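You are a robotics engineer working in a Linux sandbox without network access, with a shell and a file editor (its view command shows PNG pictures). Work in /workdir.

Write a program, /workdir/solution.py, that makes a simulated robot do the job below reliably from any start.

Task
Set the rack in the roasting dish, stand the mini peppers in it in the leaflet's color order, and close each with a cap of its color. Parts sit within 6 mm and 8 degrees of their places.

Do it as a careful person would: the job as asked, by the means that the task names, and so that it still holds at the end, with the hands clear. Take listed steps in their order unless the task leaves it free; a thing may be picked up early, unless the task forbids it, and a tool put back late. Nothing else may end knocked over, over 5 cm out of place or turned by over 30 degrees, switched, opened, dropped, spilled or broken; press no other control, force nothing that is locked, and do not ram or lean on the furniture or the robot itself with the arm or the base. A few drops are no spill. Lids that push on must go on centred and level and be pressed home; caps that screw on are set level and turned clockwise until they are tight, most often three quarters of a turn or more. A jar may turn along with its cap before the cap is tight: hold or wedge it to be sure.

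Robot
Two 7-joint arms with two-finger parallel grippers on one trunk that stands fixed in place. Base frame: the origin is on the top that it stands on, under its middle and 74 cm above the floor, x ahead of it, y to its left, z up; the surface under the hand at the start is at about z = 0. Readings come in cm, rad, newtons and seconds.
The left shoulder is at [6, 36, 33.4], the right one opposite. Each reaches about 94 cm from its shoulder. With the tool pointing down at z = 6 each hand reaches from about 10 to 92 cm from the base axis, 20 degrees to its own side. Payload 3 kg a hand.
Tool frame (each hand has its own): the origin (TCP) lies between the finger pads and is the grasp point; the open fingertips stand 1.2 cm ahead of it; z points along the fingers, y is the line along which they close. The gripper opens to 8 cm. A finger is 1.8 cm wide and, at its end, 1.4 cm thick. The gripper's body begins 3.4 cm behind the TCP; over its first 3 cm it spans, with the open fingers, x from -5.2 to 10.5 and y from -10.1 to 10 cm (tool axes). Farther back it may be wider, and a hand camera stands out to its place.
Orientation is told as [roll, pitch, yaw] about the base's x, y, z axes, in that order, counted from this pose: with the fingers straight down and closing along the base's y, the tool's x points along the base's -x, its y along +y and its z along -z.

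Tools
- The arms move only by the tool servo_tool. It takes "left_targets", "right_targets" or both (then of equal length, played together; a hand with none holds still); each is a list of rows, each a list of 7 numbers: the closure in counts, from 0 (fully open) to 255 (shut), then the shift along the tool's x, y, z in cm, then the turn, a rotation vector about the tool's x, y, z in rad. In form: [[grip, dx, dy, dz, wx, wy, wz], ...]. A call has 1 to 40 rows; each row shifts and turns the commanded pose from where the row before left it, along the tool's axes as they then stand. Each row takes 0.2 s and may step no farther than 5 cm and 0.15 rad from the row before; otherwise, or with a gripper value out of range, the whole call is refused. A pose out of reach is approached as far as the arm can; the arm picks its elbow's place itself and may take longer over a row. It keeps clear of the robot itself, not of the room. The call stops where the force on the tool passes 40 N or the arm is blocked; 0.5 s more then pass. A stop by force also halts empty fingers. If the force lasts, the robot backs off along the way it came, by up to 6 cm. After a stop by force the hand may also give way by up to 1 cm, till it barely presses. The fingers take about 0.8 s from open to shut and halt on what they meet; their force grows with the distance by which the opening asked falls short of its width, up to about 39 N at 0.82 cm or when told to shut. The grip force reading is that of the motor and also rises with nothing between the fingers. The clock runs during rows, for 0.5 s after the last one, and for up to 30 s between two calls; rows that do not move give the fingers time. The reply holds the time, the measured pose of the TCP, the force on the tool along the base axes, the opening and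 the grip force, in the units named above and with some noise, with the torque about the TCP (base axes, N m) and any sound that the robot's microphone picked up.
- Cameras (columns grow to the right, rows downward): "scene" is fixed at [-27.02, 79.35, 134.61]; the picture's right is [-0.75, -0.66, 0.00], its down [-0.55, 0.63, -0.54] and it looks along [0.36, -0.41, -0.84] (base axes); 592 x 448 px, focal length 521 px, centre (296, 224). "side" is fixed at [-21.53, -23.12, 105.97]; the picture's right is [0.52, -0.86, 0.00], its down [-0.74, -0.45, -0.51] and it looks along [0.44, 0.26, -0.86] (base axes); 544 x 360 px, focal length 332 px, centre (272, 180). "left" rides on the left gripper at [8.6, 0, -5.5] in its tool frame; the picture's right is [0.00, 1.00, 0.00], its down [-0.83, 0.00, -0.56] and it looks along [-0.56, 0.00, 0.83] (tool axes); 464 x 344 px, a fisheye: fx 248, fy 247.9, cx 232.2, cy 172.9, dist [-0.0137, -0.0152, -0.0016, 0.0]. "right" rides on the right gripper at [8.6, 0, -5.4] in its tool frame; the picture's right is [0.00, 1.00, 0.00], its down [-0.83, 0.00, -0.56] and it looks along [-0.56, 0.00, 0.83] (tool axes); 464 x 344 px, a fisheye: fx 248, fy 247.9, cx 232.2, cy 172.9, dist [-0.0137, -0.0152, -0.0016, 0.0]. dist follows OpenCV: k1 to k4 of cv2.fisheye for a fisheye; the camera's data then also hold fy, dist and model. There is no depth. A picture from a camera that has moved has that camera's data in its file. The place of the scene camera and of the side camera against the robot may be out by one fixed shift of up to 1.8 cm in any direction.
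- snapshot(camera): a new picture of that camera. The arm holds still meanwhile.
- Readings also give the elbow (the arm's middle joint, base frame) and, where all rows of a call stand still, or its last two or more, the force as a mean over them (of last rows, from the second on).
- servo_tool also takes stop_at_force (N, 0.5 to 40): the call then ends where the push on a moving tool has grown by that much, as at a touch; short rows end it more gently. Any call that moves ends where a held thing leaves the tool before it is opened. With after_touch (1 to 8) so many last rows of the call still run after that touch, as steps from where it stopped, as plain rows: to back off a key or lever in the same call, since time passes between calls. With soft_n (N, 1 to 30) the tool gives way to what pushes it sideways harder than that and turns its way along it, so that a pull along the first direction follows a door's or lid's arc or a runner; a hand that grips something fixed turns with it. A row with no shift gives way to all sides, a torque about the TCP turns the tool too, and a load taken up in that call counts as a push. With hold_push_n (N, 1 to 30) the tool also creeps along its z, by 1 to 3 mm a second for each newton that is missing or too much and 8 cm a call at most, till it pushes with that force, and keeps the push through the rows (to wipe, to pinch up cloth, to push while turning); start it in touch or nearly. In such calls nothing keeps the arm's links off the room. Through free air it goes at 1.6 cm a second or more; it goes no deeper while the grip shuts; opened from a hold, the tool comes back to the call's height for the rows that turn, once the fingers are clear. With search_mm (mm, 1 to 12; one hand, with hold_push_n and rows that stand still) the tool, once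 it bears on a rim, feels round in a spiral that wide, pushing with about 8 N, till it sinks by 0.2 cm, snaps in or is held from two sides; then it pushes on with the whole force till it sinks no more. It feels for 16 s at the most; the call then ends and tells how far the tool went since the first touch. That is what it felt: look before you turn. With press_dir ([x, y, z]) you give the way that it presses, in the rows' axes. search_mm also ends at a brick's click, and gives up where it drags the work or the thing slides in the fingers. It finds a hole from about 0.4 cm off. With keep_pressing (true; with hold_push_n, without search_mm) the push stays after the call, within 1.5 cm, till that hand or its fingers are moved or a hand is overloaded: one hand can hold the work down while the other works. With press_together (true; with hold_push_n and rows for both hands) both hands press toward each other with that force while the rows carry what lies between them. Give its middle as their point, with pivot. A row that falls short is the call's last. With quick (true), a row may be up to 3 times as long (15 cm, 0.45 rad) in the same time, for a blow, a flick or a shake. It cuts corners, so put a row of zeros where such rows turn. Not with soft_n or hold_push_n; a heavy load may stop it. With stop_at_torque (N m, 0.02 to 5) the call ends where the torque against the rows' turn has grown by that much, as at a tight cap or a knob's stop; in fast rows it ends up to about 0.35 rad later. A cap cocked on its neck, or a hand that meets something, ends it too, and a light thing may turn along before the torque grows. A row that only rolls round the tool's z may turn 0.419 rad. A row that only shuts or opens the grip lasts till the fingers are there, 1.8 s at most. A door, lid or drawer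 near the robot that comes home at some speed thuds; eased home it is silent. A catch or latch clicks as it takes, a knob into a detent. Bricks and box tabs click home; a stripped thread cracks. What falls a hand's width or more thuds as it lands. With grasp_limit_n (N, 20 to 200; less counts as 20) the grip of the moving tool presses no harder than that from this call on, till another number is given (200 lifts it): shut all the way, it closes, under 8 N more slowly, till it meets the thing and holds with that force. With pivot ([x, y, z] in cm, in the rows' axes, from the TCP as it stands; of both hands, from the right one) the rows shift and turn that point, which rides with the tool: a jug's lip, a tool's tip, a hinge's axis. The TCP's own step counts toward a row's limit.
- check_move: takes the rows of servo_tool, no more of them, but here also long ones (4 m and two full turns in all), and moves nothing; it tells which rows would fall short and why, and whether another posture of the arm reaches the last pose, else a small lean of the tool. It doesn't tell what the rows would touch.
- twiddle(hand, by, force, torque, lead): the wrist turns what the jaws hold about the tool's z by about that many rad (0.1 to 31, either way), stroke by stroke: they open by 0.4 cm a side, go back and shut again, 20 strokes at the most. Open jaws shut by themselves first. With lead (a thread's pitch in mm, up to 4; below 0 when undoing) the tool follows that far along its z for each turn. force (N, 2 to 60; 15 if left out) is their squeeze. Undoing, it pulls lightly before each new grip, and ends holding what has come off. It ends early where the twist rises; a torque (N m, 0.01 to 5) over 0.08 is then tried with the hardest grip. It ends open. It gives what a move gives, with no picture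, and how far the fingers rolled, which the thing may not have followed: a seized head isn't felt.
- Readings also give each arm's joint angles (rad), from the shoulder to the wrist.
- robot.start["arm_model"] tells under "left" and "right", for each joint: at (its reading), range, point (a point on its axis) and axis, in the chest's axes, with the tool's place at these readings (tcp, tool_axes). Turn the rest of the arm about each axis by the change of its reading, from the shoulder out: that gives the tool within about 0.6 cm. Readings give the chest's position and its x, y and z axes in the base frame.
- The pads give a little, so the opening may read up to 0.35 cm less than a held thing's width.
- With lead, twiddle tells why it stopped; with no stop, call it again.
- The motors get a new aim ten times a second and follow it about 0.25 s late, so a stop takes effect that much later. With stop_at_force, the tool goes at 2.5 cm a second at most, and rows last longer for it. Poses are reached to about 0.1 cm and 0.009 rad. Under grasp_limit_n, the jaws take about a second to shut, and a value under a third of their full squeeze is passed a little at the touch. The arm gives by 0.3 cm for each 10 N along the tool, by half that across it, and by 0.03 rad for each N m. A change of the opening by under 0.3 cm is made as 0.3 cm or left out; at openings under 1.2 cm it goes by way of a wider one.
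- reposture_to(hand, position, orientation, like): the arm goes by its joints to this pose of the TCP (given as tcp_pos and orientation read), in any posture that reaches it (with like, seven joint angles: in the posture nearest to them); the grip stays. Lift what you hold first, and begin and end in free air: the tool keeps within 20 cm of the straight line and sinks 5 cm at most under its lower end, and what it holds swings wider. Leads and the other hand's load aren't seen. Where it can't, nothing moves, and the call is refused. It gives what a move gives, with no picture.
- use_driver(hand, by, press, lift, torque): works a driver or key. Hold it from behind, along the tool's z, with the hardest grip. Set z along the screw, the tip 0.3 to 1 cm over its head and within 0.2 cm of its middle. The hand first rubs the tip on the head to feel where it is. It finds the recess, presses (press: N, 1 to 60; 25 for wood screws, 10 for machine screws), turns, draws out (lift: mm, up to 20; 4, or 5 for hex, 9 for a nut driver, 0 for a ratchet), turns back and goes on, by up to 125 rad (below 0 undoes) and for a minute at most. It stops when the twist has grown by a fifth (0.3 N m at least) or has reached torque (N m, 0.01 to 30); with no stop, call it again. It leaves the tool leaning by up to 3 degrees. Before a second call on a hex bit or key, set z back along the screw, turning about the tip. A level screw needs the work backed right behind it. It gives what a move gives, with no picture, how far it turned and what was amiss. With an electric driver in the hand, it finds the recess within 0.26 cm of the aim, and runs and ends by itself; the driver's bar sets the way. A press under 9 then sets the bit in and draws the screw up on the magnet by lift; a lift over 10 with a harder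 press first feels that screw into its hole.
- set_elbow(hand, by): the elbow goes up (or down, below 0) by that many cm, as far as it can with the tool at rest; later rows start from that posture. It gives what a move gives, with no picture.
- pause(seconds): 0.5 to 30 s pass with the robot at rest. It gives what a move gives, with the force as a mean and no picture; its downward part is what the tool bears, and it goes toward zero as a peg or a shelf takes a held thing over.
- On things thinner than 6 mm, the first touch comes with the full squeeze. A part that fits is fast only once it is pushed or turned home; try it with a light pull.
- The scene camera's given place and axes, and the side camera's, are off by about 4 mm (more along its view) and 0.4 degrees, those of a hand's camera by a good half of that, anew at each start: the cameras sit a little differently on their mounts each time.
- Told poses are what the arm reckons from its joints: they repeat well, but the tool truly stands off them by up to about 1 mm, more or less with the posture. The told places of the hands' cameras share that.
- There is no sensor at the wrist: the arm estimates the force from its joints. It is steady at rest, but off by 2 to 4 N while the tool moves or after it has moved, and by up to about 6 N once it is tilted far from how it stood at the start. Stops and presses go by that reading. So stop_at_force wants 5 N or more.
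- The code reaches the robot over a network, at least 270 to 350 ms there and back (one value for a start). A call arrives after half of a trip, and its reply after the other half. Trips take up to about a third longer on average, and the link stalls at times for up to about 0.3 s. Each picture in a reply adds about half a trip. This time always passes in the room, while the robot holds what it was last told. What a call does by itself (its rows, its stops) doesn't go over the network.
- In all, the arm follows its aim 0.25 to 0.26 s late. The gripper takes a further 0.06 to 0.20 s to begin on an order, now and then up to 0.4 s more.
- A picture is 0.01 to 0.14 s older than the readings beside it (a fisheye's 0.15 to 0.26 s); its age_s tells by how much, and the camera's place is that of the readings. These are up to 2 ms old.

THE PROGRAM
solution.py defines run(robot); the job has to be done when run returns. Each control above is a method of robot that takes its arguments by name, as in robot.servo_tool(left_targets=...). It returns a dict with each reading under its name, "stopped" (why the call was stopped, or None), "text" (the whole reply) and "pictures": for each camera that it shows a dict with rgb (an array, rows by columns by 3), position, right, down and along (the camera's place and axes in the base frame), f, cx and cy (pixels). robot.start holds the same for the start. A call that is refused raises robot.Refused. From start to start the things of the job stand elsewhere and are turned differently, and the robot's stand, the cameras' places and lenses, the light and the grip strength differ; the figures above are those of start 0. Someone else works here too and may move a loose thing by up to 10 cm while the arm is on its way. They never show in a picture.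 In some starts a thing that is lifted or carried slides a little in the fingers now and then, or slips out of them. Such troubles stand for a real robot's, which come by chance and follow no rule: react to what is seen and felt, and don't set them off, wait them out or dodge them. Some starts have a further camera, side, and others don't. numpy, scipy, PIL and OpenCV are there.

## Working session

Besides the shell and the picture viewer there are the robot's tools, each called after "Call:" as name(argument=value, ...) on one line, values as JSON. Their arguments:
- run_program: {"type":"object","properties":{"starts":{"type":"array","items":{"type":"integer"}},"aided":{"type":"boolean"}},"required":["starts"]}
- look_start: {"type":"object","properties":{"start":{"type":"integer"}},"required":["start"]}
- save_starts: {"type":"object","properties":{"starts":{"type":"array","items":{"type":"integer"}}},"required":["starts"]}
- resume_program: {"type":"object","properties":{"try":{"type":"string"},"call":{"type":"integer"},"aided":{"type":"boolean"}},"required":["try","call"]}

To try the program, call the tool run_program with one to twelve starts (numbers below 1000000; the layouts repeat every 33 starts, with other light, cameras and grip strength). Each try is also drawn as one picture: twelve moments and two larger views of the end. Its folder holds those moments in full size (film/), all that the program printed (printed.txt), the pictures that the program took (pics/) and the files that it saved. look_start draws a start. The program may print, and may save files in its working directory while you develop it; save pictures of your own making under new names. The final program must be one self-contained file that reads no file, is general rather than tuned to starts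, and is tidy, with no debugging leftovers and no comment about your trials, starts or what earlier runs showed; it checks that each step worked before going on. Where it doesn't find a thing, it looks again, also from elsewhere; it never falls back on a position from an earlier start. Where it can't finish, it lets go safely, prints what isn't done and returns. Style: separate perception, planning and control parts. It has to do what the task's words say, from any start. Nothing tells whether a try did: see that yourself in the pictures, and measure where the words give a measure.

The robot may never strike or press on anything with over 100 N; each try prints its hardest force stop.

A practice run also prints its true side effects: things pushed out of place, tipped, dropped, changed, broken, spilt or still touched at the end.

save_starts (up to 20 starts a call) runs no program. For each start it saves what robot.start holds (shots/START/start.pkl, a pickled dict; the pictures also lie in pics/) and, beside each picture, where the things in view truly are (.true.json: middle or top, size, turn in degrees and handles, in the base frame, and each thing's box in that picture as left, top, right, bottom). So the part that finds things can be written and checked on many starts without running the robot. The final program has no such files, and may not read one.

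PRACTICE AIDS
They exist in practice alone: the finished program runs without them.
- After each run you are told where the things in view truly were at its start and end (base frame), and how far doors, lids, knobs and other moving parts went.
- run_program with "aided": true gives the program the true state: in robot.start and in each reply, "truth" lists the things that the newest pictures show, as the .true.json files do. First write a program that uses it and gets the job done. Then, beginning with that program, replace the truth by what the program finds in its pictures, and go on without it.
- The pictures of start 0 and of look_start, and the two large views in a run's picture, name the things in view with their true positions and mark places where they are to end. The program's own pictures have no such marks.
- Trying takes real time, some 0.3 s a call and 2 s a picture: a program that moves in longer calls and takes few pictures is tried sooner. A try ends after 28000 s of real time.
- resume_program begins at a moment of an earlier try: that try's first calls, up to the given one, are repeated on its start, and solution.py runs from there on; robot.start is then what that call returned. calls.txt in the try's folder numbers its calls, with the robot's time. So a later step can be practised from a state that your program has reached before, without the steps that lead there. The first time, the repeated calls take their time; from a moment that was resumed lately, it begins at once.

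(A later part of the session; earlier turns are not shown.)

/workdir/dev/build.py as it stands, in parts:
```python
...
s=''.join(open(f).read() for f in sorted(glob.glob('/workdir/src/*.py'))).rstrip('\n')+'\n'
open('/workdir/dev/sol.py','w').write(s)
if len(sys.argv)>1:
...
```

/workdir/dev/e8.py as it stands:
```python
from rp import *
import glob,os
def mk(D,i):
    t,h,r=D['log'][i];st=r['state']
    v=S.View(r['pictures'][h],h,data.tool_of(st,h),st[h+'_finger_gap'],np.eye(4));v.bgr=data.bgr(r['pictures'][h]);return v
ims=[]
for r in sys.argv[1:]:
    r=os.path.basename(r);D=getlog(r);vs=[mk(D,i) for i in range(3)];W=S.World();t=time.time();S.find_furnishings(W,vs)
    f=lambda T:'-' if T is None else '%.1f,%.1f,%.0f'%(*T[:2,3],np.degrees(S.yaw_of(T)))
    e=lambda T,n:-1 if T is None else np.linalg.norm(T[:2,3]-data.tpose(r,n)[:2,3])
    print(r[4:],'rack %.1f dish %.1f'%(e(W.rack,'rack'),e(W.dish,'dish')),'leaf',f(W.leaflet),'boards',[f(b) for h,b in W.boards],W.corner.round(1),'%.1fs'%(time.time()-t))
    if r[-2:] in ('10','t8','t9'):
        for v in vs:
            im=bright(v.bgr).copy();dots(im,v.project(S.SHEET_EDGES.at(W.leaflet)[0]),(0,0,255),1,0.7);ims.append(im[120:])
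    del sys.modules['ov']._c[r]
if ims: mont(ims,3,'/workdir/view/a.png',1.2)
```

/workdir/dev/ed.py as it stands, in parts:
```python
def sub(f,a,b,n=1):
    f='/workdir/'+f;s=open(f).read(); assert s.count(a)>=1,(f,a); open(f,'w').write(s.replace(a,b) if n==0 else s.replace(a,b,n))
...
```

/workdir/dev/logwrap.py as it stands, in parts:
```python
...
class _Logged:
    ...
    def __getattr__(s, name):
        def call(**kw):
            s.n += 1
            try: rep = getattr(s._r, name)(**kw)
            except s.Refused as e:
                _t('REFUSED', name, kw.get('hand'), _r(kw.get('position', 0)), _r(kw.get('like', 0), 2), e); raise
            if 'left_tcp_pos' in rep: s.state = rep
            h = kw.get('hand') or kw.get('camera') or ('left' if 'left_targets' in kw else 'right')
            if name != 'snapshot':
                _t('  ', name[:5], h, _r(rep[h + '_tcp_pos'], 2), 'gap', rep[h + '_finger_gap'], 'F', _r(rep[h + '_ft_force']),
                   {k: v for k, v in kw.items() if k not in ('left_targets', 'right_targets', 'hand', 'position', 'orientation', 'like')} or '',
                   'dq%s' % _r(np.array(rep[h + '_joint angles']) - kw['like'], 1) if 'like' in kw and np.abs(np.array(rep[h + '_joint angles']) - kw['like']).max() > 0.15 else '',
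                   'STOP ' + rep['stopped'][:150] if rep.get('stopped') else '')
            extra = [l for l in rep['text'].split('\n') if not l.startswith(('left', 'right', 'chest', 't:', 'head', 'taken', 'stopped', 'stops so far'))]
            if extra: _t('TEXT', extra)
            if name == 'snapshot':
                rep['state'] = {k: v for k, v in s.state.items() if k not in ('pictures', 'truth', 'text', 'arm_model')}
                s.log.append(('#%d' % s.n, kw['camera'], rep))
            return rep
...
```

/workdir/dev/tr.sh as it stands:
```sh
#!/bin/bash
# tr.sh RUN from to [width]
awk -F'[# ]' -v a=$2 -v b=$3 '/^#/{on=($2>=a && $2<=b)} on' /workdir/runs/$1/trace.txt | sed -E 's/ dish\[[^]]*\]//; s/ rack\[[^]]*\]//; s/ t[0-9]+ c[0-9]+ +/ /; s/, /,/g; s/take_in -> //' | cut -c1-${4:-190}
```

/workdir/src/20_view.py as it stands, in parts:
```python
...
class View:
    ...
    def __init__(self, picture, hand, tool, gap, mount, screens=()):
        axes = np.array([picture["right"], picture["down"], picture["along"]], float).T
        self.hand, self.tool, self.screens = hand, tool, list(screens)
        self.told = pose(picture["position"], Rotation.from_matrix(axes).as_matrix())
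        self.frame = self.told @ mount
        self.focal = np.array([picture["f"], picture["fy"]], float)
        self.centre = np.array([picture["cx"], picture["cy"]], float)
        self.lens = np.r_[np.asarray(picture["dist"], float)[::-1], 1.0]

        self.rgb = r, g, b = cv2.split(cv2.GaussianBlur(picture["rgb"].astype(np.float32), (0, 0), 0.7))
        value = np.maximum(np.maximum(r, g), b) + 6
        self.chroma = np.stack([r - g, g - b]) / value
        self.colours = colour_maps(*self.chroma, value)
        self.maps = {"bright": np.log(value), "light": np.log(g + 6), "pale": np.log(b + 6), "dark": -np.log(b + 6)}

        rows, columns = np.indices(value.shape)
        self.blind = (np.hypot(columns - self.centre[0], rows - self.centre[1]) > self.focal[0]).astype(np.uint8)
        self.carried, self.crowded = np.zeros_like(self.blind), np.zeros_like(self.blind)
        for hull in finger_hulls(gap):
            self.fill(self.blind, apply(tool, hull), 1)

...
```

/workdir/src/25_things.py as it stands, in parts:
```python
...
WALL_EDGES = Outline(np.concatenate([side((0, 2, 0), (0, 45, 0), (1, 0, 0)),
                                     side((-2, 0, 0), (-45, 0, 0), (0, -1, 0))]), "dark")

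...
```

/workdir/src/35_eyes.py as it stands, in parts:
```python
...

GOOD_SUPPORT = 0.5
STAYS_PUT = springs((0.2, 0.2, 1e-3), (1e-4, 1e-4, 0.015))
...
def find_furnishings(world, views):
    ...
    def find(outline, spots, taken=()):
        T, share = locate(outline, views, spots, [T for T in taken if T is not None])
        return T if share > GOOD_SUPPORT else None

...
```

View /workdir/view/a.png

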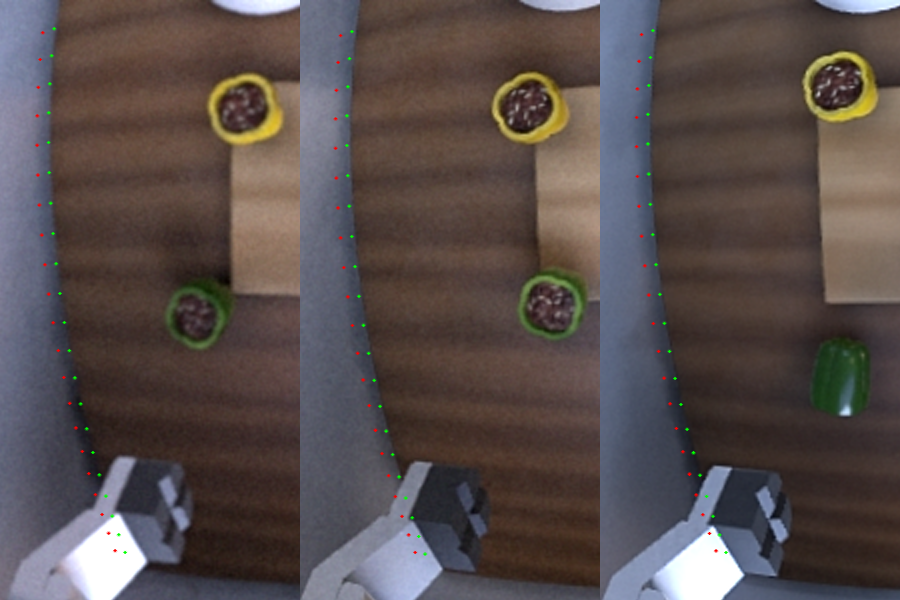

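```bash
cd /workdir && cat > /tmp/p5.py <<'E'
import sys;sys.path.insert(0,'/workdir/dev')
from ed import *
sub('src/20_view.py','''        self.maps = {"bright": np.log(value), "light": np.log(g + 6), "pale": np.log(b + 6), "dark": -np.log(b + 6)}''',
'''        self.maps = {"bright": np.log(value), "light": np.log(g + 6), "pale": np.log(b + 6),
                     "warm": np.log((r + 6) / (b + 6))}''')
sub('src/25_things.py','(0, -1, 0))]), "dark")','(0, -1, 0))]), "warm")')
sub('src/35_eyes.py','return T if share > GOOD_SUPPORT else None','return T if share > FAIR_SUPPORT else None')
sub('src/35_eyes.py','GOOD_SUPPORT = 0.5','FAIR_SUPPORT, GOOD_SUPPORT = 0.4, 0.5')
E
python3 /tmp/p5.py; python3 dev/build.py; cd dev; export OMP_NUM_THREADS=1; python3 e8.py ../runs/016* ../runs/015_start{19,4,28} ../runs/014_start6 ../runs/013* | sed -E 's/rack.*\] \[/[/' | tr '\n' ' '; echo; cd ..; grep -v "repos\|servo\|plan_place\|take_in" runs/016_start7/trace.txt | sed -E 's/ t[0-9]+ c[0-9]+ +/ /; s/, /,/g; s/ \| .*//' | awk -F'[# ]' '/^#/{on=($2>=160)} on' | cut -c1-110 | head -70
```

```text
start10 [ 72.8 -57.9] 3.8s start17 [ 67.9 -57.8] 3.8s start2 [ 72.6 -52.8] 3.8s start3 [ 73.6 -58.3] 4.4s start5 [ 67.5 -52.8] 4.2s start7 [ 72.7 -52.5] 4.0s start8 [ 72.7 -58.2] 3.5s start9 [ 73.1 -58.5] 3.5s start19 [ 73.2 -68.2] 3.4s start4 [ 72.9 -53.6] 3.8s start28 [ 67.9 -53. ] 4.2s start6 [ 72.6 -58.4] 3.6s start0 [ 73.2 -58.8] 3.5s start1 [ 73.5 -58.6] 3.5s 
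#160 TEXT ['the right wrist leant on something,up to 26 N','hardest press of base,trunk or arm so far: 55 N']
#161 TEXT ['the right wrist leant on something,up to 26 N','hardest press of base,trunk or arm so far: 55 N']
#162 TEXT ['the right wrist leant on something,up to 12 N','hardest press of base,trunk or arm so far: 55 N']
#163 TEXT ['hardest press of base,trunk or arm so far: 55 N']
#164 PRINT Trying again: the green pepper could not be set down there.
#165 TEXT ['hardest press of base,trunk or arm so far: 55 N']
#167 TEXT ['hardest press of base,trunk or arm so far: 55 N']
#168 TEXT ['hardest press of base,trunk or arm so far: 55 N']
#168 release green pepper c[34.0,-10.03,4.11] tilt14 s0.98 v1
#169 TEXT ['hardest press of base,trunk or arm so far: 55 N']
#170 TEXT ['hardest press of base,trunk or arm so far: 55 N']
#171 next_move -> green pepper hole 1 cost 3.2
#172 TEXT ['hardest press of base,trunk or arm so far: 55 N']
#173 TEXT ['hardest press of base,trunk or arm so far: 55 N']
#175 TEXT ['hardest press of base,trunk or arm so far: 55 N']
#177 TEXT ['hardest press of base,trunk or arm so far: 55 N']
#178 take green pepper c[34.22,-9.47,3.7] tilt4 s0.94 v2
#179 TEXT ['hardest press of base,trunk or arm so far: 55 N']
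#180 TEXT ['hardest press of base,trunk or arm so far: 55 N']
#181 TEXT ['hardest press of base,trunk or arm so far: 55 N']
#182 TEXT ['hardest press of base,trunk or arm so far: 55 N']
#183 TEXT ['hardest press of base,trunk or arm so far: 55 N']
#185 TEXT ['hardest press of base,trunk or arm so far: 55 N']
#186 TEXT ['hardest press of base,trunk or arm so far: 55 N']
#186 release green pepper c[35.72,19.08,3.3] tilt0 s0.98 v1
#187 TEXT ['hardest press of base,trunk or arm so far: 55 N']
#188 TEXT ['hardest press of base,trunk or arm so far: 55 N']
#189 next_move -> orange pepper hole None cost 5.9
#190 TEXT ['hardest press of base,trunk or arm so far: 55 N']
#191 TEXT ['hardest press of base,trunk or arm so far: 55 N']
#192 take orange pepper c[14.77,-22.02,2.48] tilt90 s1.00 v3
#193 TEXT ['hardest press of base,trunk or arm so far: 55 N']
#194 TEXT ['hardest press of base,trunk or arm so far: 55 N']
#195 TEXT ['hardest press of base,trunk or arm so far: 55 N']
#196 TEXT ['hardest press of base,trunk or arm so far: 55 N']
#200 TEXT ['hardest press of base,trunk or arm so far: 55 N']
#201 TEXT ['hardest press of base,trunk or arm so far: 55 N']
#203 TEXT ['hardest press of base,trunk or arm so far: 55 N']
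#204 TEXT ['hardest press of base,trunk or arm so far: 55 N']
#204 release orange pepper c[27.86,-10.05,3.46] tilt85 s0.99 v1
#205 TEXT ['hardest press of base,trunk or arm so far: 55 N']
#206 TEXT ['hardest press of base,trunk or arm so far: 55 N']
#207 next_move -> orange pepper hole 0 cost 5.9
#208 TEXT ['hardest press of base,trunk or arm so far: 55 N']
#209 TEXT ['hardest press of base,trunk or arm so far: 55 N']
#210 TEXT ['hardest press of base,trunk or arm so far: 55 N']
#211 TEXT ['hardest press of base,trunk or arm so far: 55 N']
#212 take orange pepper c[27.91,-9.38,3.58] tilt87 s0.99 v2
#213 TEXT ['hardest press of base,trunk or arm so far: 55 N']
#214 TEXT ['hardest press of base,trunk or arm so far: 55 N']
#215 TEXT ['hardest press of base,trunk or arm so far: 55 N']
#216 TEXT ['hardest press of base,trunk or arm so far: 55 N']
#217 TEXT ['hardest press of base,trunk or arm so far: 55 N']
#218 PRINT Trying again: the orange pepper could not be set down there.
#219 TEXT ['hardest press of base,trunk or arm so far: 55 N']
#221 TEXT ['hardest press of base,trunk or arm so far: 55 N']
#222 TEXT ['hardest press of base,trunk or arm so far: 55 N']
#222 release orange pepper c[34.0,-9.97,3.95] tilt0 s0.97 v1
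#223 TEXT ['hardest press of base,trunk or arm so far: 55 N']
#224 TEXT ['hardest press of base,trunk or arm so far: 55 N']
#225 next_move -> orange pepper hole 0 cost 3.4
#226 TEXT ['hardest press of base,trunk or arm so far: 55 N']
#227 TEXT ['hardest press of base,trunk or arm so far: 55 N']
#229 TEXT ['hardest press of base,trunk or arm so far: 55 N']
#230 TEXT ['hardest press of base,trunk or arm so far: 55 N']
#231 TEXT ['hardest press of base,trunk or arm so far: 55 N']
#233 TEXT ['hardest press of base,trunk or arm so far: 55 N']
#234 TEXT ['hardest press of base,trunk or arm so far: 55 N']
#235 TEXT ['hardest press of base,trunk or arm so far: 55 N']
#236 take orange pepper c[33.86,-9.61,3.9] tilt0 s0.96 v3
```

```bash
cd /workdir && sed -i "s/'stopped', 'stops so far'))\]/'stopped', 'stops so far', 'hardest press'))]/" dev/logwrap.py && cat > dev/hits.sh <<'E'
#!/bin/bash
# contacts, sounds and unusual stops of runs
for r in "$@"; do r=${r#runs/}; awk -v r=$r '/ (repos|servo) /{last=$0} /TEXT/ && !/^#[0-9]+ t[0-9]+ c[0-9]+ TEXT \[.hardest[^,]*,[^,]*\]$/{print r, last, $0} /STOP/ && !/as much as was asked/{print r, $0}' /workdir/runs/$r/trace.txt | sed -E "s/ t[0-9]+ c[0-9]+ +/ /g; s/, /,/g; s/gap [0-9.]+ F \[[^]]*\]//; s/,'hardest.*//; s/; the commanded.*//; s/\(the readings.*//; s/ +/ /g" | cut -c1-170 | head -${N:-6}; done
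E
chmod +x dev/hits.sh; dev/hits.sh runs/013* runs/014* runs/015* runs/016_start{2,7,9}; sed -i '/TEXT \[.hardest press of base, trunk or arm so far: [0-9]* N.\]$/d' runs/01[3-6]*/trace.txt
```

```text
014_start17 #108 servo right [19.85,-35.94,12.25] STOP stopped in row 5 (right hand): the held thing left the tool
014_start17 #121 servo right [32.35,-12.5,14.63] STOP stopped in row 6 (right hand): the held thing left the tool
015_start17 #179 servo right [46.56,-20.4,12.91] STOP stopped in row 6 (right hand): the held thing left the tool
015_start19 #39 servo left [28.2,50.61,13.51] STOP stopped in row 6 (left hand): the held thing left the tool
015_start19 #218 servo right [45.26,-32.42,8.7] STOP stopped in row 4 (right hand): the held thing left the tool
016_start7 #157 servo right [45.41,-30.13,9.35] STOP stopped in row 3 (right hand): the arm was blocked (hand on something outside)
016_start7 #157 servo right [45.41,-30.13,9.35] STOP stopped in row 3 (right hand): the arm was blocked (hand on something outside)
016_start7 #160 servo right [46.24,-30.34,9.48] STOP stopped in row 6 (right hand): the arm was blocked
016_start7 #160 servo right [46.24,-30.34,9.48] STOP stopped in row 6 (right hand): the arm was blocked
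016_start7 #161 repos right [46.22,-29.61,9.62] dq[-0.1,0.3,-0.4,0.0,-0.2,-0.2,0.7] STOP stopped (right hand): the arm was blocked
016_start7 #161 repos right [46.22,-29.61,9.62] dq[-0.1,0.3,-0.4,0.0,-0.2,-0.2,0.7] STOP stopped (right hand): the arm was blocked
```

```bash
cd /workdir && dev/tr.sh 016_start7 152 164 150 | grep -v TEXT; grep "next_move\|PRINT\|release\|search\|clear_up" runs/016_start7/trace.txt | sed -E 's/ t[0-9]+ c[0-9]+ +/ /; s/, /,/g; s/ \| .*//; s/next_move -> /nm /' | awk -F'[# ]' '/^#/{on=($2>=222)} on' | cut -c1-90
```

```text
#152 pic40 8P 8C
#152 next_move -> green pepper hole 1 cost 5.7
#153 repos right [41.94,-12.28,12.89] gap 6.01 F [2.5,-0.2,-1.0]   
#154 repos right [46.58,-30.26,11.95] gap 6.01 F [0.9,0.5,0.7]   
#155 servo right [46.58,-30.25,11.91] gap 7.33 F [1.1,1.1,0.4]   
#156 pic41 8P 8C
#156 take green pepper c[45.37,-30.42,2.57] tilt90 s0.99 v3 | right tcp[46.7,-30.2,2.8] z[-0.76,-0.11,-0.64] cost2.6 | right tcp[35.9,18.8,4.6] z[-0.4
#157 servo right [45.41,-30.13,9.35] gap 7.33 F [3.8,-0.6,0.8]   STOP stopped in row 3 (right hand): the arm was blocked (hand on something outside); 
#158 servo right [46.66,-30.29,2.83] gap 7.33 F [2.7,-0.4,1.5] {'stop_at_force': 8.0}  
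#159 servo right [46.67,-30.29,2.84] gap 4.82 F [2.7,-0.2,1.7] {'grasp_limit_n': 20}  
#160 servo right [46.24,-30.34,9.48] gap 4.82 F [1.7,-0.2,-1.4]   STOP stopped in row 6 (right hand): the arm was blocked; the commanded pose is now t
#160 plan_place -> right tcp[35.9,18.8,4.6] z[-0.44,0.47,-0.77] cost3.5
#161 repos right [46.22,-29.61,9.62] gap 4.82 F [3.2,-4.4,-0.3]  dq[-0.1,0.3,-0.4,0.0,-0.2,-0.2,0.7] STOP stopped (right hand): the arm was blocked; t
#162 repos right [38.53,-0.12,33.5] gap 4.82 F [1.8,-0.4,-3.1]   
#163 repos right [35.97,18.79,13.64] gap 4.82 F [2.5,-1.9,-0.5]   
#164 pic42 7P 8C LOAD green pepper c[35.29,19.66,12.38] tilt13 s0.98 v1 intool[2.29,-0.03,3.41]
#164 plan_place -> None
#164 PRINT Trying again: the green pepper could not be set down there.
#164 plan_place -> None
#164 plan_place -> None
#164 plan_place -> None
#164 plan_place -> None
#164 plan_place -> None
#164 plan_place -> right tcp[35.0,-10.4,5.4] z[-0.6,0.18,-0.78] cost2.3
#164 plan_place -> right tcp[35.0,-10.4,5.4] z[-0.6,0.18,-0.78] cost2.3
#222 release orange pepper c[34.0,-9.97,3.95] tilt0 s0.97 v1
#225 nm orange pepper hole 0 cost 3.4
#244 release orange pepper c[35.51,11.01,3.31] tilt0 s0.97 v1
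#247 nm orange cap hole 7 cost 5.6
#255 PRINT Trying again: a finger touched something on its way to the orange cap.
#255 nm orange cap hole 7 cost 5.2
#266 release orange cap c[27.47,35.09,6.67] tilt0 s0.94 v1
#269 nm green cap hole 6 cost 3.2
#280 release green cap c[27.28,27.27,6.86] tilt0 s0.95 v1
#283 nm yellow cap hole 5 cost 3.1
#296 release yellow cap c[26.78,19.2,6.89] tilt0 s0.94 v1
#299 nm red cap hole 3 cost 4.0
#311 release red cap c[36.05,34.86,6.9] tilt0 s0.82 v1
#314 nm yellow cap hole 2 cost 2.7
#330 release yellow cap c[35.71,27.01,6.93] tilt0 s0.86 v1
#333 nm green cap hole 6 cost 4.9
#344 PRINT Trying again: the green cap could not be set down there.
#478 release green cap c[31.92,-14.02,2.93] tilt26 s0.93 v1
#483 PRINT Not in place: orange cap 1,green cap 2,red cap 5,green cap 7.
```

```bash
cd /workdir && ls && wc -l src/* && ls runs | tail -30
```

```text
dev
pics
runs
shots
solution.py
src
start0
view
   120 src/00_head.py
   163 src/10_model.py
   180 src/20_view.py
   184 src/25_things.py
   325 src/30_parts.py
   160 src/35_eyes.py
   136 src/40_arm.py
   125 src/45_solids.py
   156 src/50_plan.py
   283 src/60_transfer.py
    75 src/70_control.py
   435 src/80_job.py
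  2342 total
008_start0
008_start1
008_start12
008_start19
008_start23
008_start28
008_start31
008_start9
009_start0
010_start0
011_start0
012_start0
013_start0
013_start1
014_start17
014_start28
014_start4
014_start6
015_start17
015_start19
015_start28
015_start4
016_start10
016_start17
016_start2
016_start3
016_start5
016_start7
016_start8
016_start9
```

```bash
cd /workdir && cat src/70_control* src/80_job*
```

```text
# ----------------------------------------------------------------------------------------------
# Control
# ----------------------------------------------------------------------------------------------

FULL_GAP, SHUT = 8.0, 255


class Control:
    """Moves the arms and the fingers, and checks that they went where they were sent."""

    def __init__(self, robot):
        self.robot = robot
        self.arms = {hand: Arm(robot.start, hand) for hand in HANDS}
        self.state = robot.start
        self.closure = dict.fromkeys(HANDS, 0)

    def tool(self, hand):
        rotation = Rotation.from_euler("xyz", self.state[f"{hand}_orientation"]).as_matrix() @ TOOL_DOWN
        return pose(self.state[f"{hand}_tcp_pos"], rotation)

    def postures(self):
        return {hand: np.array(self.state[f"{hand}_joint angles"], float) for hand in HANDS}

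    def gap(self, hand):
        return self.state[f"{hand}_finger_gap"]

    def lost_hold(self):
        return "left the tool" in (self.state.get("stopped") or "")

    def picture(self, hand):
        return self.robot.snapshot(camera=hand)["pictures"][hand]

    def servo(self, hand, rows, **options):
        self.state = self.robot.servo_tool(**{f"{hand}_targets": [[float(v) for v in row] for row in rows]}, **options)

    def rows_to(self, hand, goal, step):
        now = self.tool(hand)
        shift = goal[:3, 3] - now[:3, 3]
        spin = Rotation.from_matrix(now[:3, :3].T @ goal[:3, :3]).as_rotvec()
        count = int(np.clip(np.ceil(max(np.linalg.norm(shift) / step, np.linalg.norm(spin) / 0.1)), 1, 38))
        frames = now[:3, :3] @ Rotation.from_rotvec(np.outer(np.arange(count) / count, spin)).as_matrix()
        return [[self.closure[hand], *(shift / count) @ frame, *spin / count] for frame in frames]

    def slide(self, hand, goal):
        """Move the tool in a straight line through free air."""
        self.servo(hand, self.rows_to(hand, goal, 1.5))

    def lower(self, hand, goal, touch):
        """Move the tool down to the goal, stopping at a touch. Gives how far above it it ended."""
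        self.servo(hand, self.rows_to(hand, goal, 0.4), stop_at_force=touch)
        return self.tool(hand)[2, 3] - goal[2, 3]

    def repose(self, hand, q):
        """Go to the posture by the joints. Returns False if the robot refuses that."""
        goal = self.arms[hand].forward(q)[0]
        orientation = Rotation.from_matrix(goal[:3, :3] @ TOOL_DOWN).as_euler("xyz")
        try:
            self.state = self.robot.reposture_to(hand=hand, position=goal[:3, 3].tolist(),
                                                 orientation=orientation.tolist(), like=q.tolist())
        except self.robot.Refused:
            return False
        return True

    def open(self, hand, gap=FULL_GAP):
        closure = round(SHUT * (1 - gap / FULL_GAP))
        if closure != self.closure[hand]:
            self.closure[hand] = closure
            self.servo(hand, [[closure, 0, 0, 0, 0, 0, 0]])

    def close(self, hand, force):
        self.closure[hand] = SHUT
        self.servo(hand, [[SHUT, 0, 0, 0, 0, 0, 0]], grasp_limit_n=force)
        return self.gap(hand)


# ----------------------------------------------------------------------------------------------
# The job
# ----------------------------------------------------------------------------------------------

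OVERVIEWS = ((36, -28), (38, 18), (38, 62))
SEARCH_SPOTS = ((22, -8), (24, -40), (52, -38), (50, -10), (20, 20), (24, 60), (54, 56), (46, 76), (40, 36))
TOUCH, PATIENCE = 8.0, 12
SQUEEZE = {RACK: 40, PEPPER: 20, CAP: 20}


@dataclass
class Load:
    """A part in a hand, with its pose in the tool's frame."""
    pick: Stop
    part: Part
    in_tool: np.ndarray
    width: float

    @property
    def hand(self):
        return self.pick.hand


class Job:
    """Looks, plans and moves in turn, always going on from what the pictures last showed."""

    def __init__(self, robot):
        self.control, self.world = Control(robot), World()
        self.arms = self.control.arms
        self.mounts = {hand: np.eye(4) for hand in HANDS}
        self.shunned = {hand: [] for hand in HANDS}     # postures from which something failed
        self.rests, self.recent, self.load = {}, [], None
        self.last_spot, self.unfound = None, 0          # of the part in work; parts that a search missed
        self.rng = np.random.default_rng(0)

    # Moving about ------------------------------------------------------------------------------

    def holds(self, hand):
        return self.load is not None and self.load.hand == hand

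    def holds_rack(self):
        return self.load is not None and self.load.part.shape is RACK

    def carried(self):
        return replace(self.load.part, pose=self.control.tool(self.load.hand) @ self.load.in_tool)

    def space(self, hand):
        solids = world_solids(self.world)
        if self.load and not self.holds(hand):
            solids += part_solids(self.carried())
        return Space(self.arms, hand, self.control.postures(), solids)

    def spheres(self, hand):
        spheres = hand_balls(self.control.gap(hand))
        if self.holds(hand):
            return np.vstack([spheres, placed(self.load.in_tool, part_balls(self.load.part.shape))])
        return spheres

    def planner(self):
        return Planner(self.arms, self.control.postures(), self.rests, self.shunned)

    def go(self, hand, goal):
        """Take the arm to a posture along a free path."""
        barred = []
        level = 0.35 if self.holds(hand) and self.holds_rack() else None
        for _ in range(5):
            space = self.space(hand)
            if travel(space.q, goal) < 0.05:
                return
            path = space.route(goal, self.spheres(hand), self.rng, barred, level)
            if path is None:
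                break
            for q in path:
                before = self.control.postures()[hand]
                if not self.control.repose(hand, q):
                    barred.append((before, q))
                    break
                self.check_load()
                if travel(self.control.postures()[hand], q) > 0.3:
                    break
            if space.arm.akin(self.control.postures()[hand], goal):
                return
        self.shunned[hand].append(goal)
        raise NoWay(f"the {hand} arm found no free way")

    def make_room_for(self, hand):
        other = other_hand(hand)
        if other in self.rests and not self.holds(other):
            self.go(other, self.rests[other])

    def lift(self, hand):
        self.control.slide(hand, raised(self.control.tool(hand), HOVER))
        self.check_load()

    def check_load(self):
        if self.load is None:
            return
        if not self.control.lost_hold() and self.control.gap(self.load.hand) > 0.5 * self.load.width:
            return
        hand, part = self.load.hand, self.carried()
        self.load, self.recent, self.last_spot = None, [], part.centre[:2]
        self.control.open(hand)
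        if part.shape is RACK:
            self.world.rack = flat_pose(*part.centre[:2], yaw_of(part.pose))
            self.world.doubts |= {"dish", "rack"}
        raise StepFailed(f"the {part} slipped out of the fingers")

    # Looking -----------------------------------------------------------------------------------

    def picture(self, hand):
        """A picture from where the hand is; it also shows how the hand holds its load."""
        control, load = self.control, self.load
        screens = screen_solids(self.arms, hand, control.postures())
        if self.world.leaflet is not None:
            screens += leaflet_solids(self.world.leaflet)
        view = View(control.picture(hand), hand, control.tool(hand), control.gap(hand), self.mounts[hand], screens)
        if self.holds(hand):
            seen = find_in_hand(self.world, view, self.carried())
            load.part = seen
            if seen.score > 0.5:
                load.in_tool = np.linalg.inv(view.tool) @ seen.pose
        if load:
            mark_carried(view, self.carried())
        return view

    def take_in(self, view, dish_confirmed=True):
        update_parts(self.world, view, self.recent, dish_confirmed)
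        self.recent = self.recent[-3:] + [view]

    def look(self, hand):
        """Update the world by a picture from where the hand is, and clear up any doubt that it raises."""
        view = self.picture(hand)
        dish_confirmed = update_furnishings(self.world, view)
        if not self.world.doubts:
            self.take_in(view, dish_confirmed)
        self.clear_up()

    def clear_up(self):
        """Find the dish and the rack anew, from above, if they may have been moved."""
        world = self.world
        if world.doubts and self.holds_rack():
            self.go(self.load.hand, self.load.pick.hover)
        for name in sorted(world.doubts):
            find_again = find_dish_again if name == "dish" else find_rack_again
            for heading, distance in ((0.0, 34), (0.7, 34), (-0.7, 42), (0.0, 34)):
                hand = self.aim(getattr(world, name)[:3, 3], distance, slant=0.2, heading=heading)
                view = hand and self.picture(hand)
                if view and find_again(world, view):
                    self.take_in(view)
                    break
                self.recent = []
            world.doubts.remove(name)

    def lookers(self, point):
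        """The hands that could look at a point, the handiest first."""
        if self.load:
            return [other_hand(self.load.hand) if self.holds_rack() else self.load.hand]
        return sorted(HANDS, key=lambda hand: abs(np.linalg.norm(self.arms[hand].shoulder[:2] - point[:2]) - 30))

    def aim(self, target, distance, hands=None, **options):
        """Bring a hand's camera to bear on a point. Gives that hand, or None."""
        target = np.array(target, float)
        for hand in hands or self.lookers(target):
            self.make_room_for(hand)
            for q in self.space(hand).lookouts(target, distance, self.spheres(hand), **options):
                with suppress(NoWay):
                    self.go(hand, q)
                    return hand
        return None

    def look_at(self, target, distance, **options):
        hand = self.aim(target, distance, **options)
        if hand:
            self.look(hand)

    # Getting to know the table -----------------------------------------------------------------

    def survey(self):
        views = self.find_furnishings()
        self.rests = {hand: self.space(hand).rest(self.world.corner) for hand in HANDS}
        self.read_leaflet()
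        for hand in self.lookers(self.world.rack[:3, 3])[::-1]:
            views += self.calibrate(hand)
        for view in views:
            view.frame = view.told @ self.mounts[view.hand]
            view.screens += leaflet_solids(self.world.leaflet)
            self.take_in(view)
        for _, board in self.world.boards:
            for heading in (-0.7, 0.7):
                self.look_at(board[:3, 3], 32, slant=0.35, heading=heading)

    def find_furnishings(self):
        world, views = self.world, []
        for count, spot in enumerate(OVERVIEWS + SEARCH_SPOTS, 1):
            hand = self.aim((*spot, 0), 42, ["left" if spot[1] > 0 else "right"], slant=0.2, heading=0.0)
            views += [self.picture(hand)] if hand else []
            if count >= len(OVERVIEWS):
                find_furnishings(world, views)
                found = all(T is not None for T in (world.rack, world.dish, world.leaflet))
                if found and (len(world.boards) == len(BOARD_HALVES) or count > 6):
                    return views
        raise StepFailed("the dish, the rack or the leaflet is not to be seen")

    def calibrate(self, hand):
        """Find how the hand's camera sits, from pictures of the dish with the hand turned."""
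        for _ in range(3):
            views = [self.picture(hand) for heading in (-1.4, 0.0, 1.4)
                     if self.aim(self.world.dish[:3, 3], 30, [hand], slant=0.1, heading=heading)]
            if len(views) < 2:
                break
            find_dish_again(self.world, views[1])
            mount, (dish,) = calibrate(views, [(DISH_EDGES, self.world.dish)])
            if min(support(DISH_EDGES, [view], dish) for view in views) > GOOD_SUPPORT:
                self.mounts[hand], self.world.dish = mount, dish
                return views
        return []

    def read_leaflet(self):
        for across, distance in ((-12, 24), (-12, 18), (0, 32), (10, 24)):
            hand = self.aim(apply(self.world.leaflet, [on_sheet(across, 7.0)])[0], distance, HANDS[::-1],
                            slant=0.6, heading=yaw_of(self.world.leaflet))
            self.world.order = hand and read_order(self.picture(hand), self.world.leaflet)
            if self.world.order:
                return
        raise StepFailed("the leaflet's colour order can't be read")

    def search(self, shape):
        """Look round the table, first where the last part was, until every open hole has its part."""
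        heading = self.rng.uniform(-0.8, 0.8)
        spots = sorted((self.world.dish[:2, 3], *OVERVIEWS, *SEARCH_SPOTS),
                       key=lambda spot: np.linalg.norm(spot - self.last_spot))
        for spot in (self.last_spot, *spots):
            self.look_at((*spot, 0), 34, slant=0.15, heading=heading)
            for part in list(self.world.parts):
                if not part.proven and np.linalg.norm(part.centre[:2] - spot) < 25.0 and self.world.missing(shape):
                    self.make_sure_of(part)
            self.unfound = self.world.missing(shape)
            if not self.unfound:
                return

    def is_fresh(self, part):
        return part in self.world.parts and any(view in part.views for view in self.recent[-3:])

    def make_sure_of(self, part):
        """Look at a part from close by and from another side, unless it has just been seen well."""
        if part in self.world.parts and not (self.is_fresh(part) and len(part.views) > 1 and part.score > GOOD_MATCH):
            self.look_at(part.centre, 22, slant=0.45, away_from=part.views[-1].eye if part.views else None)

    # Carrying ----------------------------------------------------------------------------------

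    def is_above(self, stop):
        return self.arms[stop.hand].akin(self.control.postures()[stop.hand], stop.hover, play=3.0)

    def hover_over(self, stop):
        self.make_room_for(stop.hand)
        self.go(stop.hand, stop.hover)
        if not self.load:
            self.control.open(stop.hand, stop.gap)
        self.look(stop.hand)

    def line_up(self, transfer, goals):
        """Go over the part and look, until the hand is above the grip that is planned for what it saw."""
        part = transfer.part
        for attempt in range(4):
            self.hover_over(transfer.pick)
            if part.shape is RACK:
                part = self.world.rack_part()
            elif attempt == 0:
                self.make_sure_of(part)
            if part.shape is not RACK and not self.is_fresh(part):
                raise StepFailed(f"the {part} is not where it was")
            transfer = self.planner().transfer(self.world, part, goals(part), [transfer.pick.hand])
            if transfer is None:
                raise StepFailed(f"the {part} can't be taken as it lies")
            if self.is_above(transfer.pick):
                return transfer
        raise StepFailed(f"no steady way to take the {part} was found")

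    def take(self, transfer):
        pick, part, control = transfer.pick, transfer.part, self.control
        hand = pick.hand
        control.open(hand, pick.gap)
        control.slide(hand, raised(pick.tool, HOVER - 3))
        if control.lower(hand, pick.tool, TOUCH) > 0.35:
            self.back_off(transfer, f"a finger touched something on its way to the {part}")
        gap = control.close(hand, SQUEEZE[part.shape])
        in_tool = pick.skew @ np.linalg.inv(control.tool(hand)) @ part.pose
        endwise = in_tool[1, 2]     # if so, one pad sinks into the pepper's mouth
        if not -0.7 - 0.7 * abs(endwise) < gap - transfer.width < 0.5:
            self.back_off(transfer, f"the fingers closed to {gap:.1f} cm on the {part}")
        sunk = (transfer.width - gap) * endwise
        in_tool[1, 3] += sunk / 2 - apply(in_tool, [part.shape.middle * UP])[0, 1]
        self.load, self.recent = Load(pick, part, in_tool, gap + 2 * abs(sunk)), []
        self.world = self.world.without(part)
        self.lift(hand)

    def back_off(self, transfer, reason):
        pick = transfer.pick
        self.control.open(pick.hand, pick.gap)
        self.lift(pick.hand)
        self.shunned[pick.hand].append(pick.hover)
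        self.recent = []
        if transfer.part.shape is RACK:
            self.world.doubts.add("rack")
        self.look(pick.hand)
        raise StepFailed(reason)

    def plan_place(self, goals):
        load = self.load
        grip = np.linalg.inv(load.in_tool)
        if load.part.shape is not RACK:
            grip = pose(rotation=turn(UP, np.pi / 2 - np.arctan2(grip[1, 1], grip[0, 1]))) @ grip
        return self.planner().places(self.world, load.hand, load.part, grip[None], load.width, goals)[0]

    def put(self, goals):
        """Carry the load over one of its goals(part), look, set it down and let go."""
        hand, control, looked = self.load.hand, self.control, False
        for _ in range(8):
            place = self.plan_place(goals(self.load.part))
            if place is None:
                break
            if not (looked and self.is_above(place)):
                self.hover_over(place)
                if self.holds_rack():
                    self.look_at(self.world.dish[:3, 3], 34, slant=0.8)
                looked = True
                continue
            on_a_pepper = self.load.part.shape is CAP and place.part_pose[2, 3] > DISH_RIM
            end = raised(place.tool, 0.3 if on_a_pepper else -0.05)
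            control.slide(hand, raised(end, HOVER - 2))
            short = control.lower(hand, end, TOUCH)
            self.check_load()
            if short < 0.4:
                return self.release(place.gap)
            control.slide(hand, raised(place.tool, HOVER))
            self.check_load()
            self.shunned[hand].append(place.hover)
            if self.holds_rack():
                self.world.doubts.add("dish")
            looked = False
        raise StepFailed(f"the {self.load.part} could not be set down there")

    def release(self, gap):
        hand, part = self.load.hand, self.carried()
        self.control.open(hand, gap)
        self.load, self.recent, self.last_spot = None, [], part.centre[:2]
        if part.shape is RACK:
            level = DISH_FLOOR * within(self.world.dish, (2.0, 2.0), part.centre)
            self.world.rack = flat_pose(*part.pose[:2, 3], yaw_of(part.pose), level)
        else:
            self.world.parts.append(replace(part, views=[], score=GOOD_MATCH, proven=True))
        self.lift(hand)
        self.look(hand)

    def put_aside(self):
        """Set the load down on a free spot, or else back where it came from."""
        part = self.carried()
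        for upright in () if part.shape is RACK else (True, False):
            for goals in set_down_poses(self.world, part, self.arms, part.centre, upright):
                if self.plan_place(goals):
                    return self.put(lambda _: goals)
        hand, pick = self.load.hand, self.load.pick
        self.make_room_for(hand)
        self.go(hand, pick.hover)
        self.control.lower(hand, pick.tool, TOUCH)
        return self.release(pick.gap)

    # The steps ---------------------------------------------------------------------------------

    def carry_out(self, move):
        def goals(part):
            poses = move.goals(self.world, part)
            if poses is None:
                raise StepFailed(f"the {part} doesn't belong there after all")
            return poses

        self.last_spot = move.transfer.part.centre[:2]
        self.take(self.line_up(move.transfer, goals))
        if self.holds_rack():
            self.look(self.load.hand)
        self.put(goals)

    def step(self):
        self.clear_up()
        shape = self.world.next_shape()
        if self.load:
            return self.put_aside()
        if shape is not RACK and (self.world.missing(shape) > self.unfound or not self.world.loose(shape)):
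            self.search(shape)
        move = self.planner().next_move(self.world)
        if move is None:
            for part in self.world.loose(shape):
                self.make_sure_of(part)
            raise StepFailed(f"no {shape.name} can be brought to its place")
        return self.carry_out(move)

    def inspect(self):
        for heading in (-0.6, 0.6):
            self.look_at(self.world.dish[:3, 3] + 4 * UP, 27, slant=0.3, heading=heading)

    def work(self):
        self.survey()
        fewest, idle, told = len(self.world.undone()), 0, None
        while self.world.undone() and idle < PATIENCE:
            try:
                self.step()
                if not self.world.undone():
                    self.inspect()
            except StepFailed as reason:
                if str(reason) != told:
                    told = str(reason)
                    print(f"Trying again: {told}.")
            left = len(self.world.undone())
            fewest, idle = (left, 0) if left < fewest else (fewest, idle + 1)

    def stand_back(self):
        """Put down what is still held, and draw both arms clear."""
        for _ in range(3):
            with suppress(StepFailed):
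                if self.load:
                    self.put_aside()
                for hand in self.rests:
                    self.go(hand, self.rests[hand])
                return


def run(robot):
    job = Job(robot)
    try:
        job.work()
    except StepFailed as reason:
        print(f"Giving up: {reason}.")
    job.stand_back()
    undone = job.world.undone()
    print(f"Not in place: {', '.join(undone)}." if undone else "The job is done.")
```

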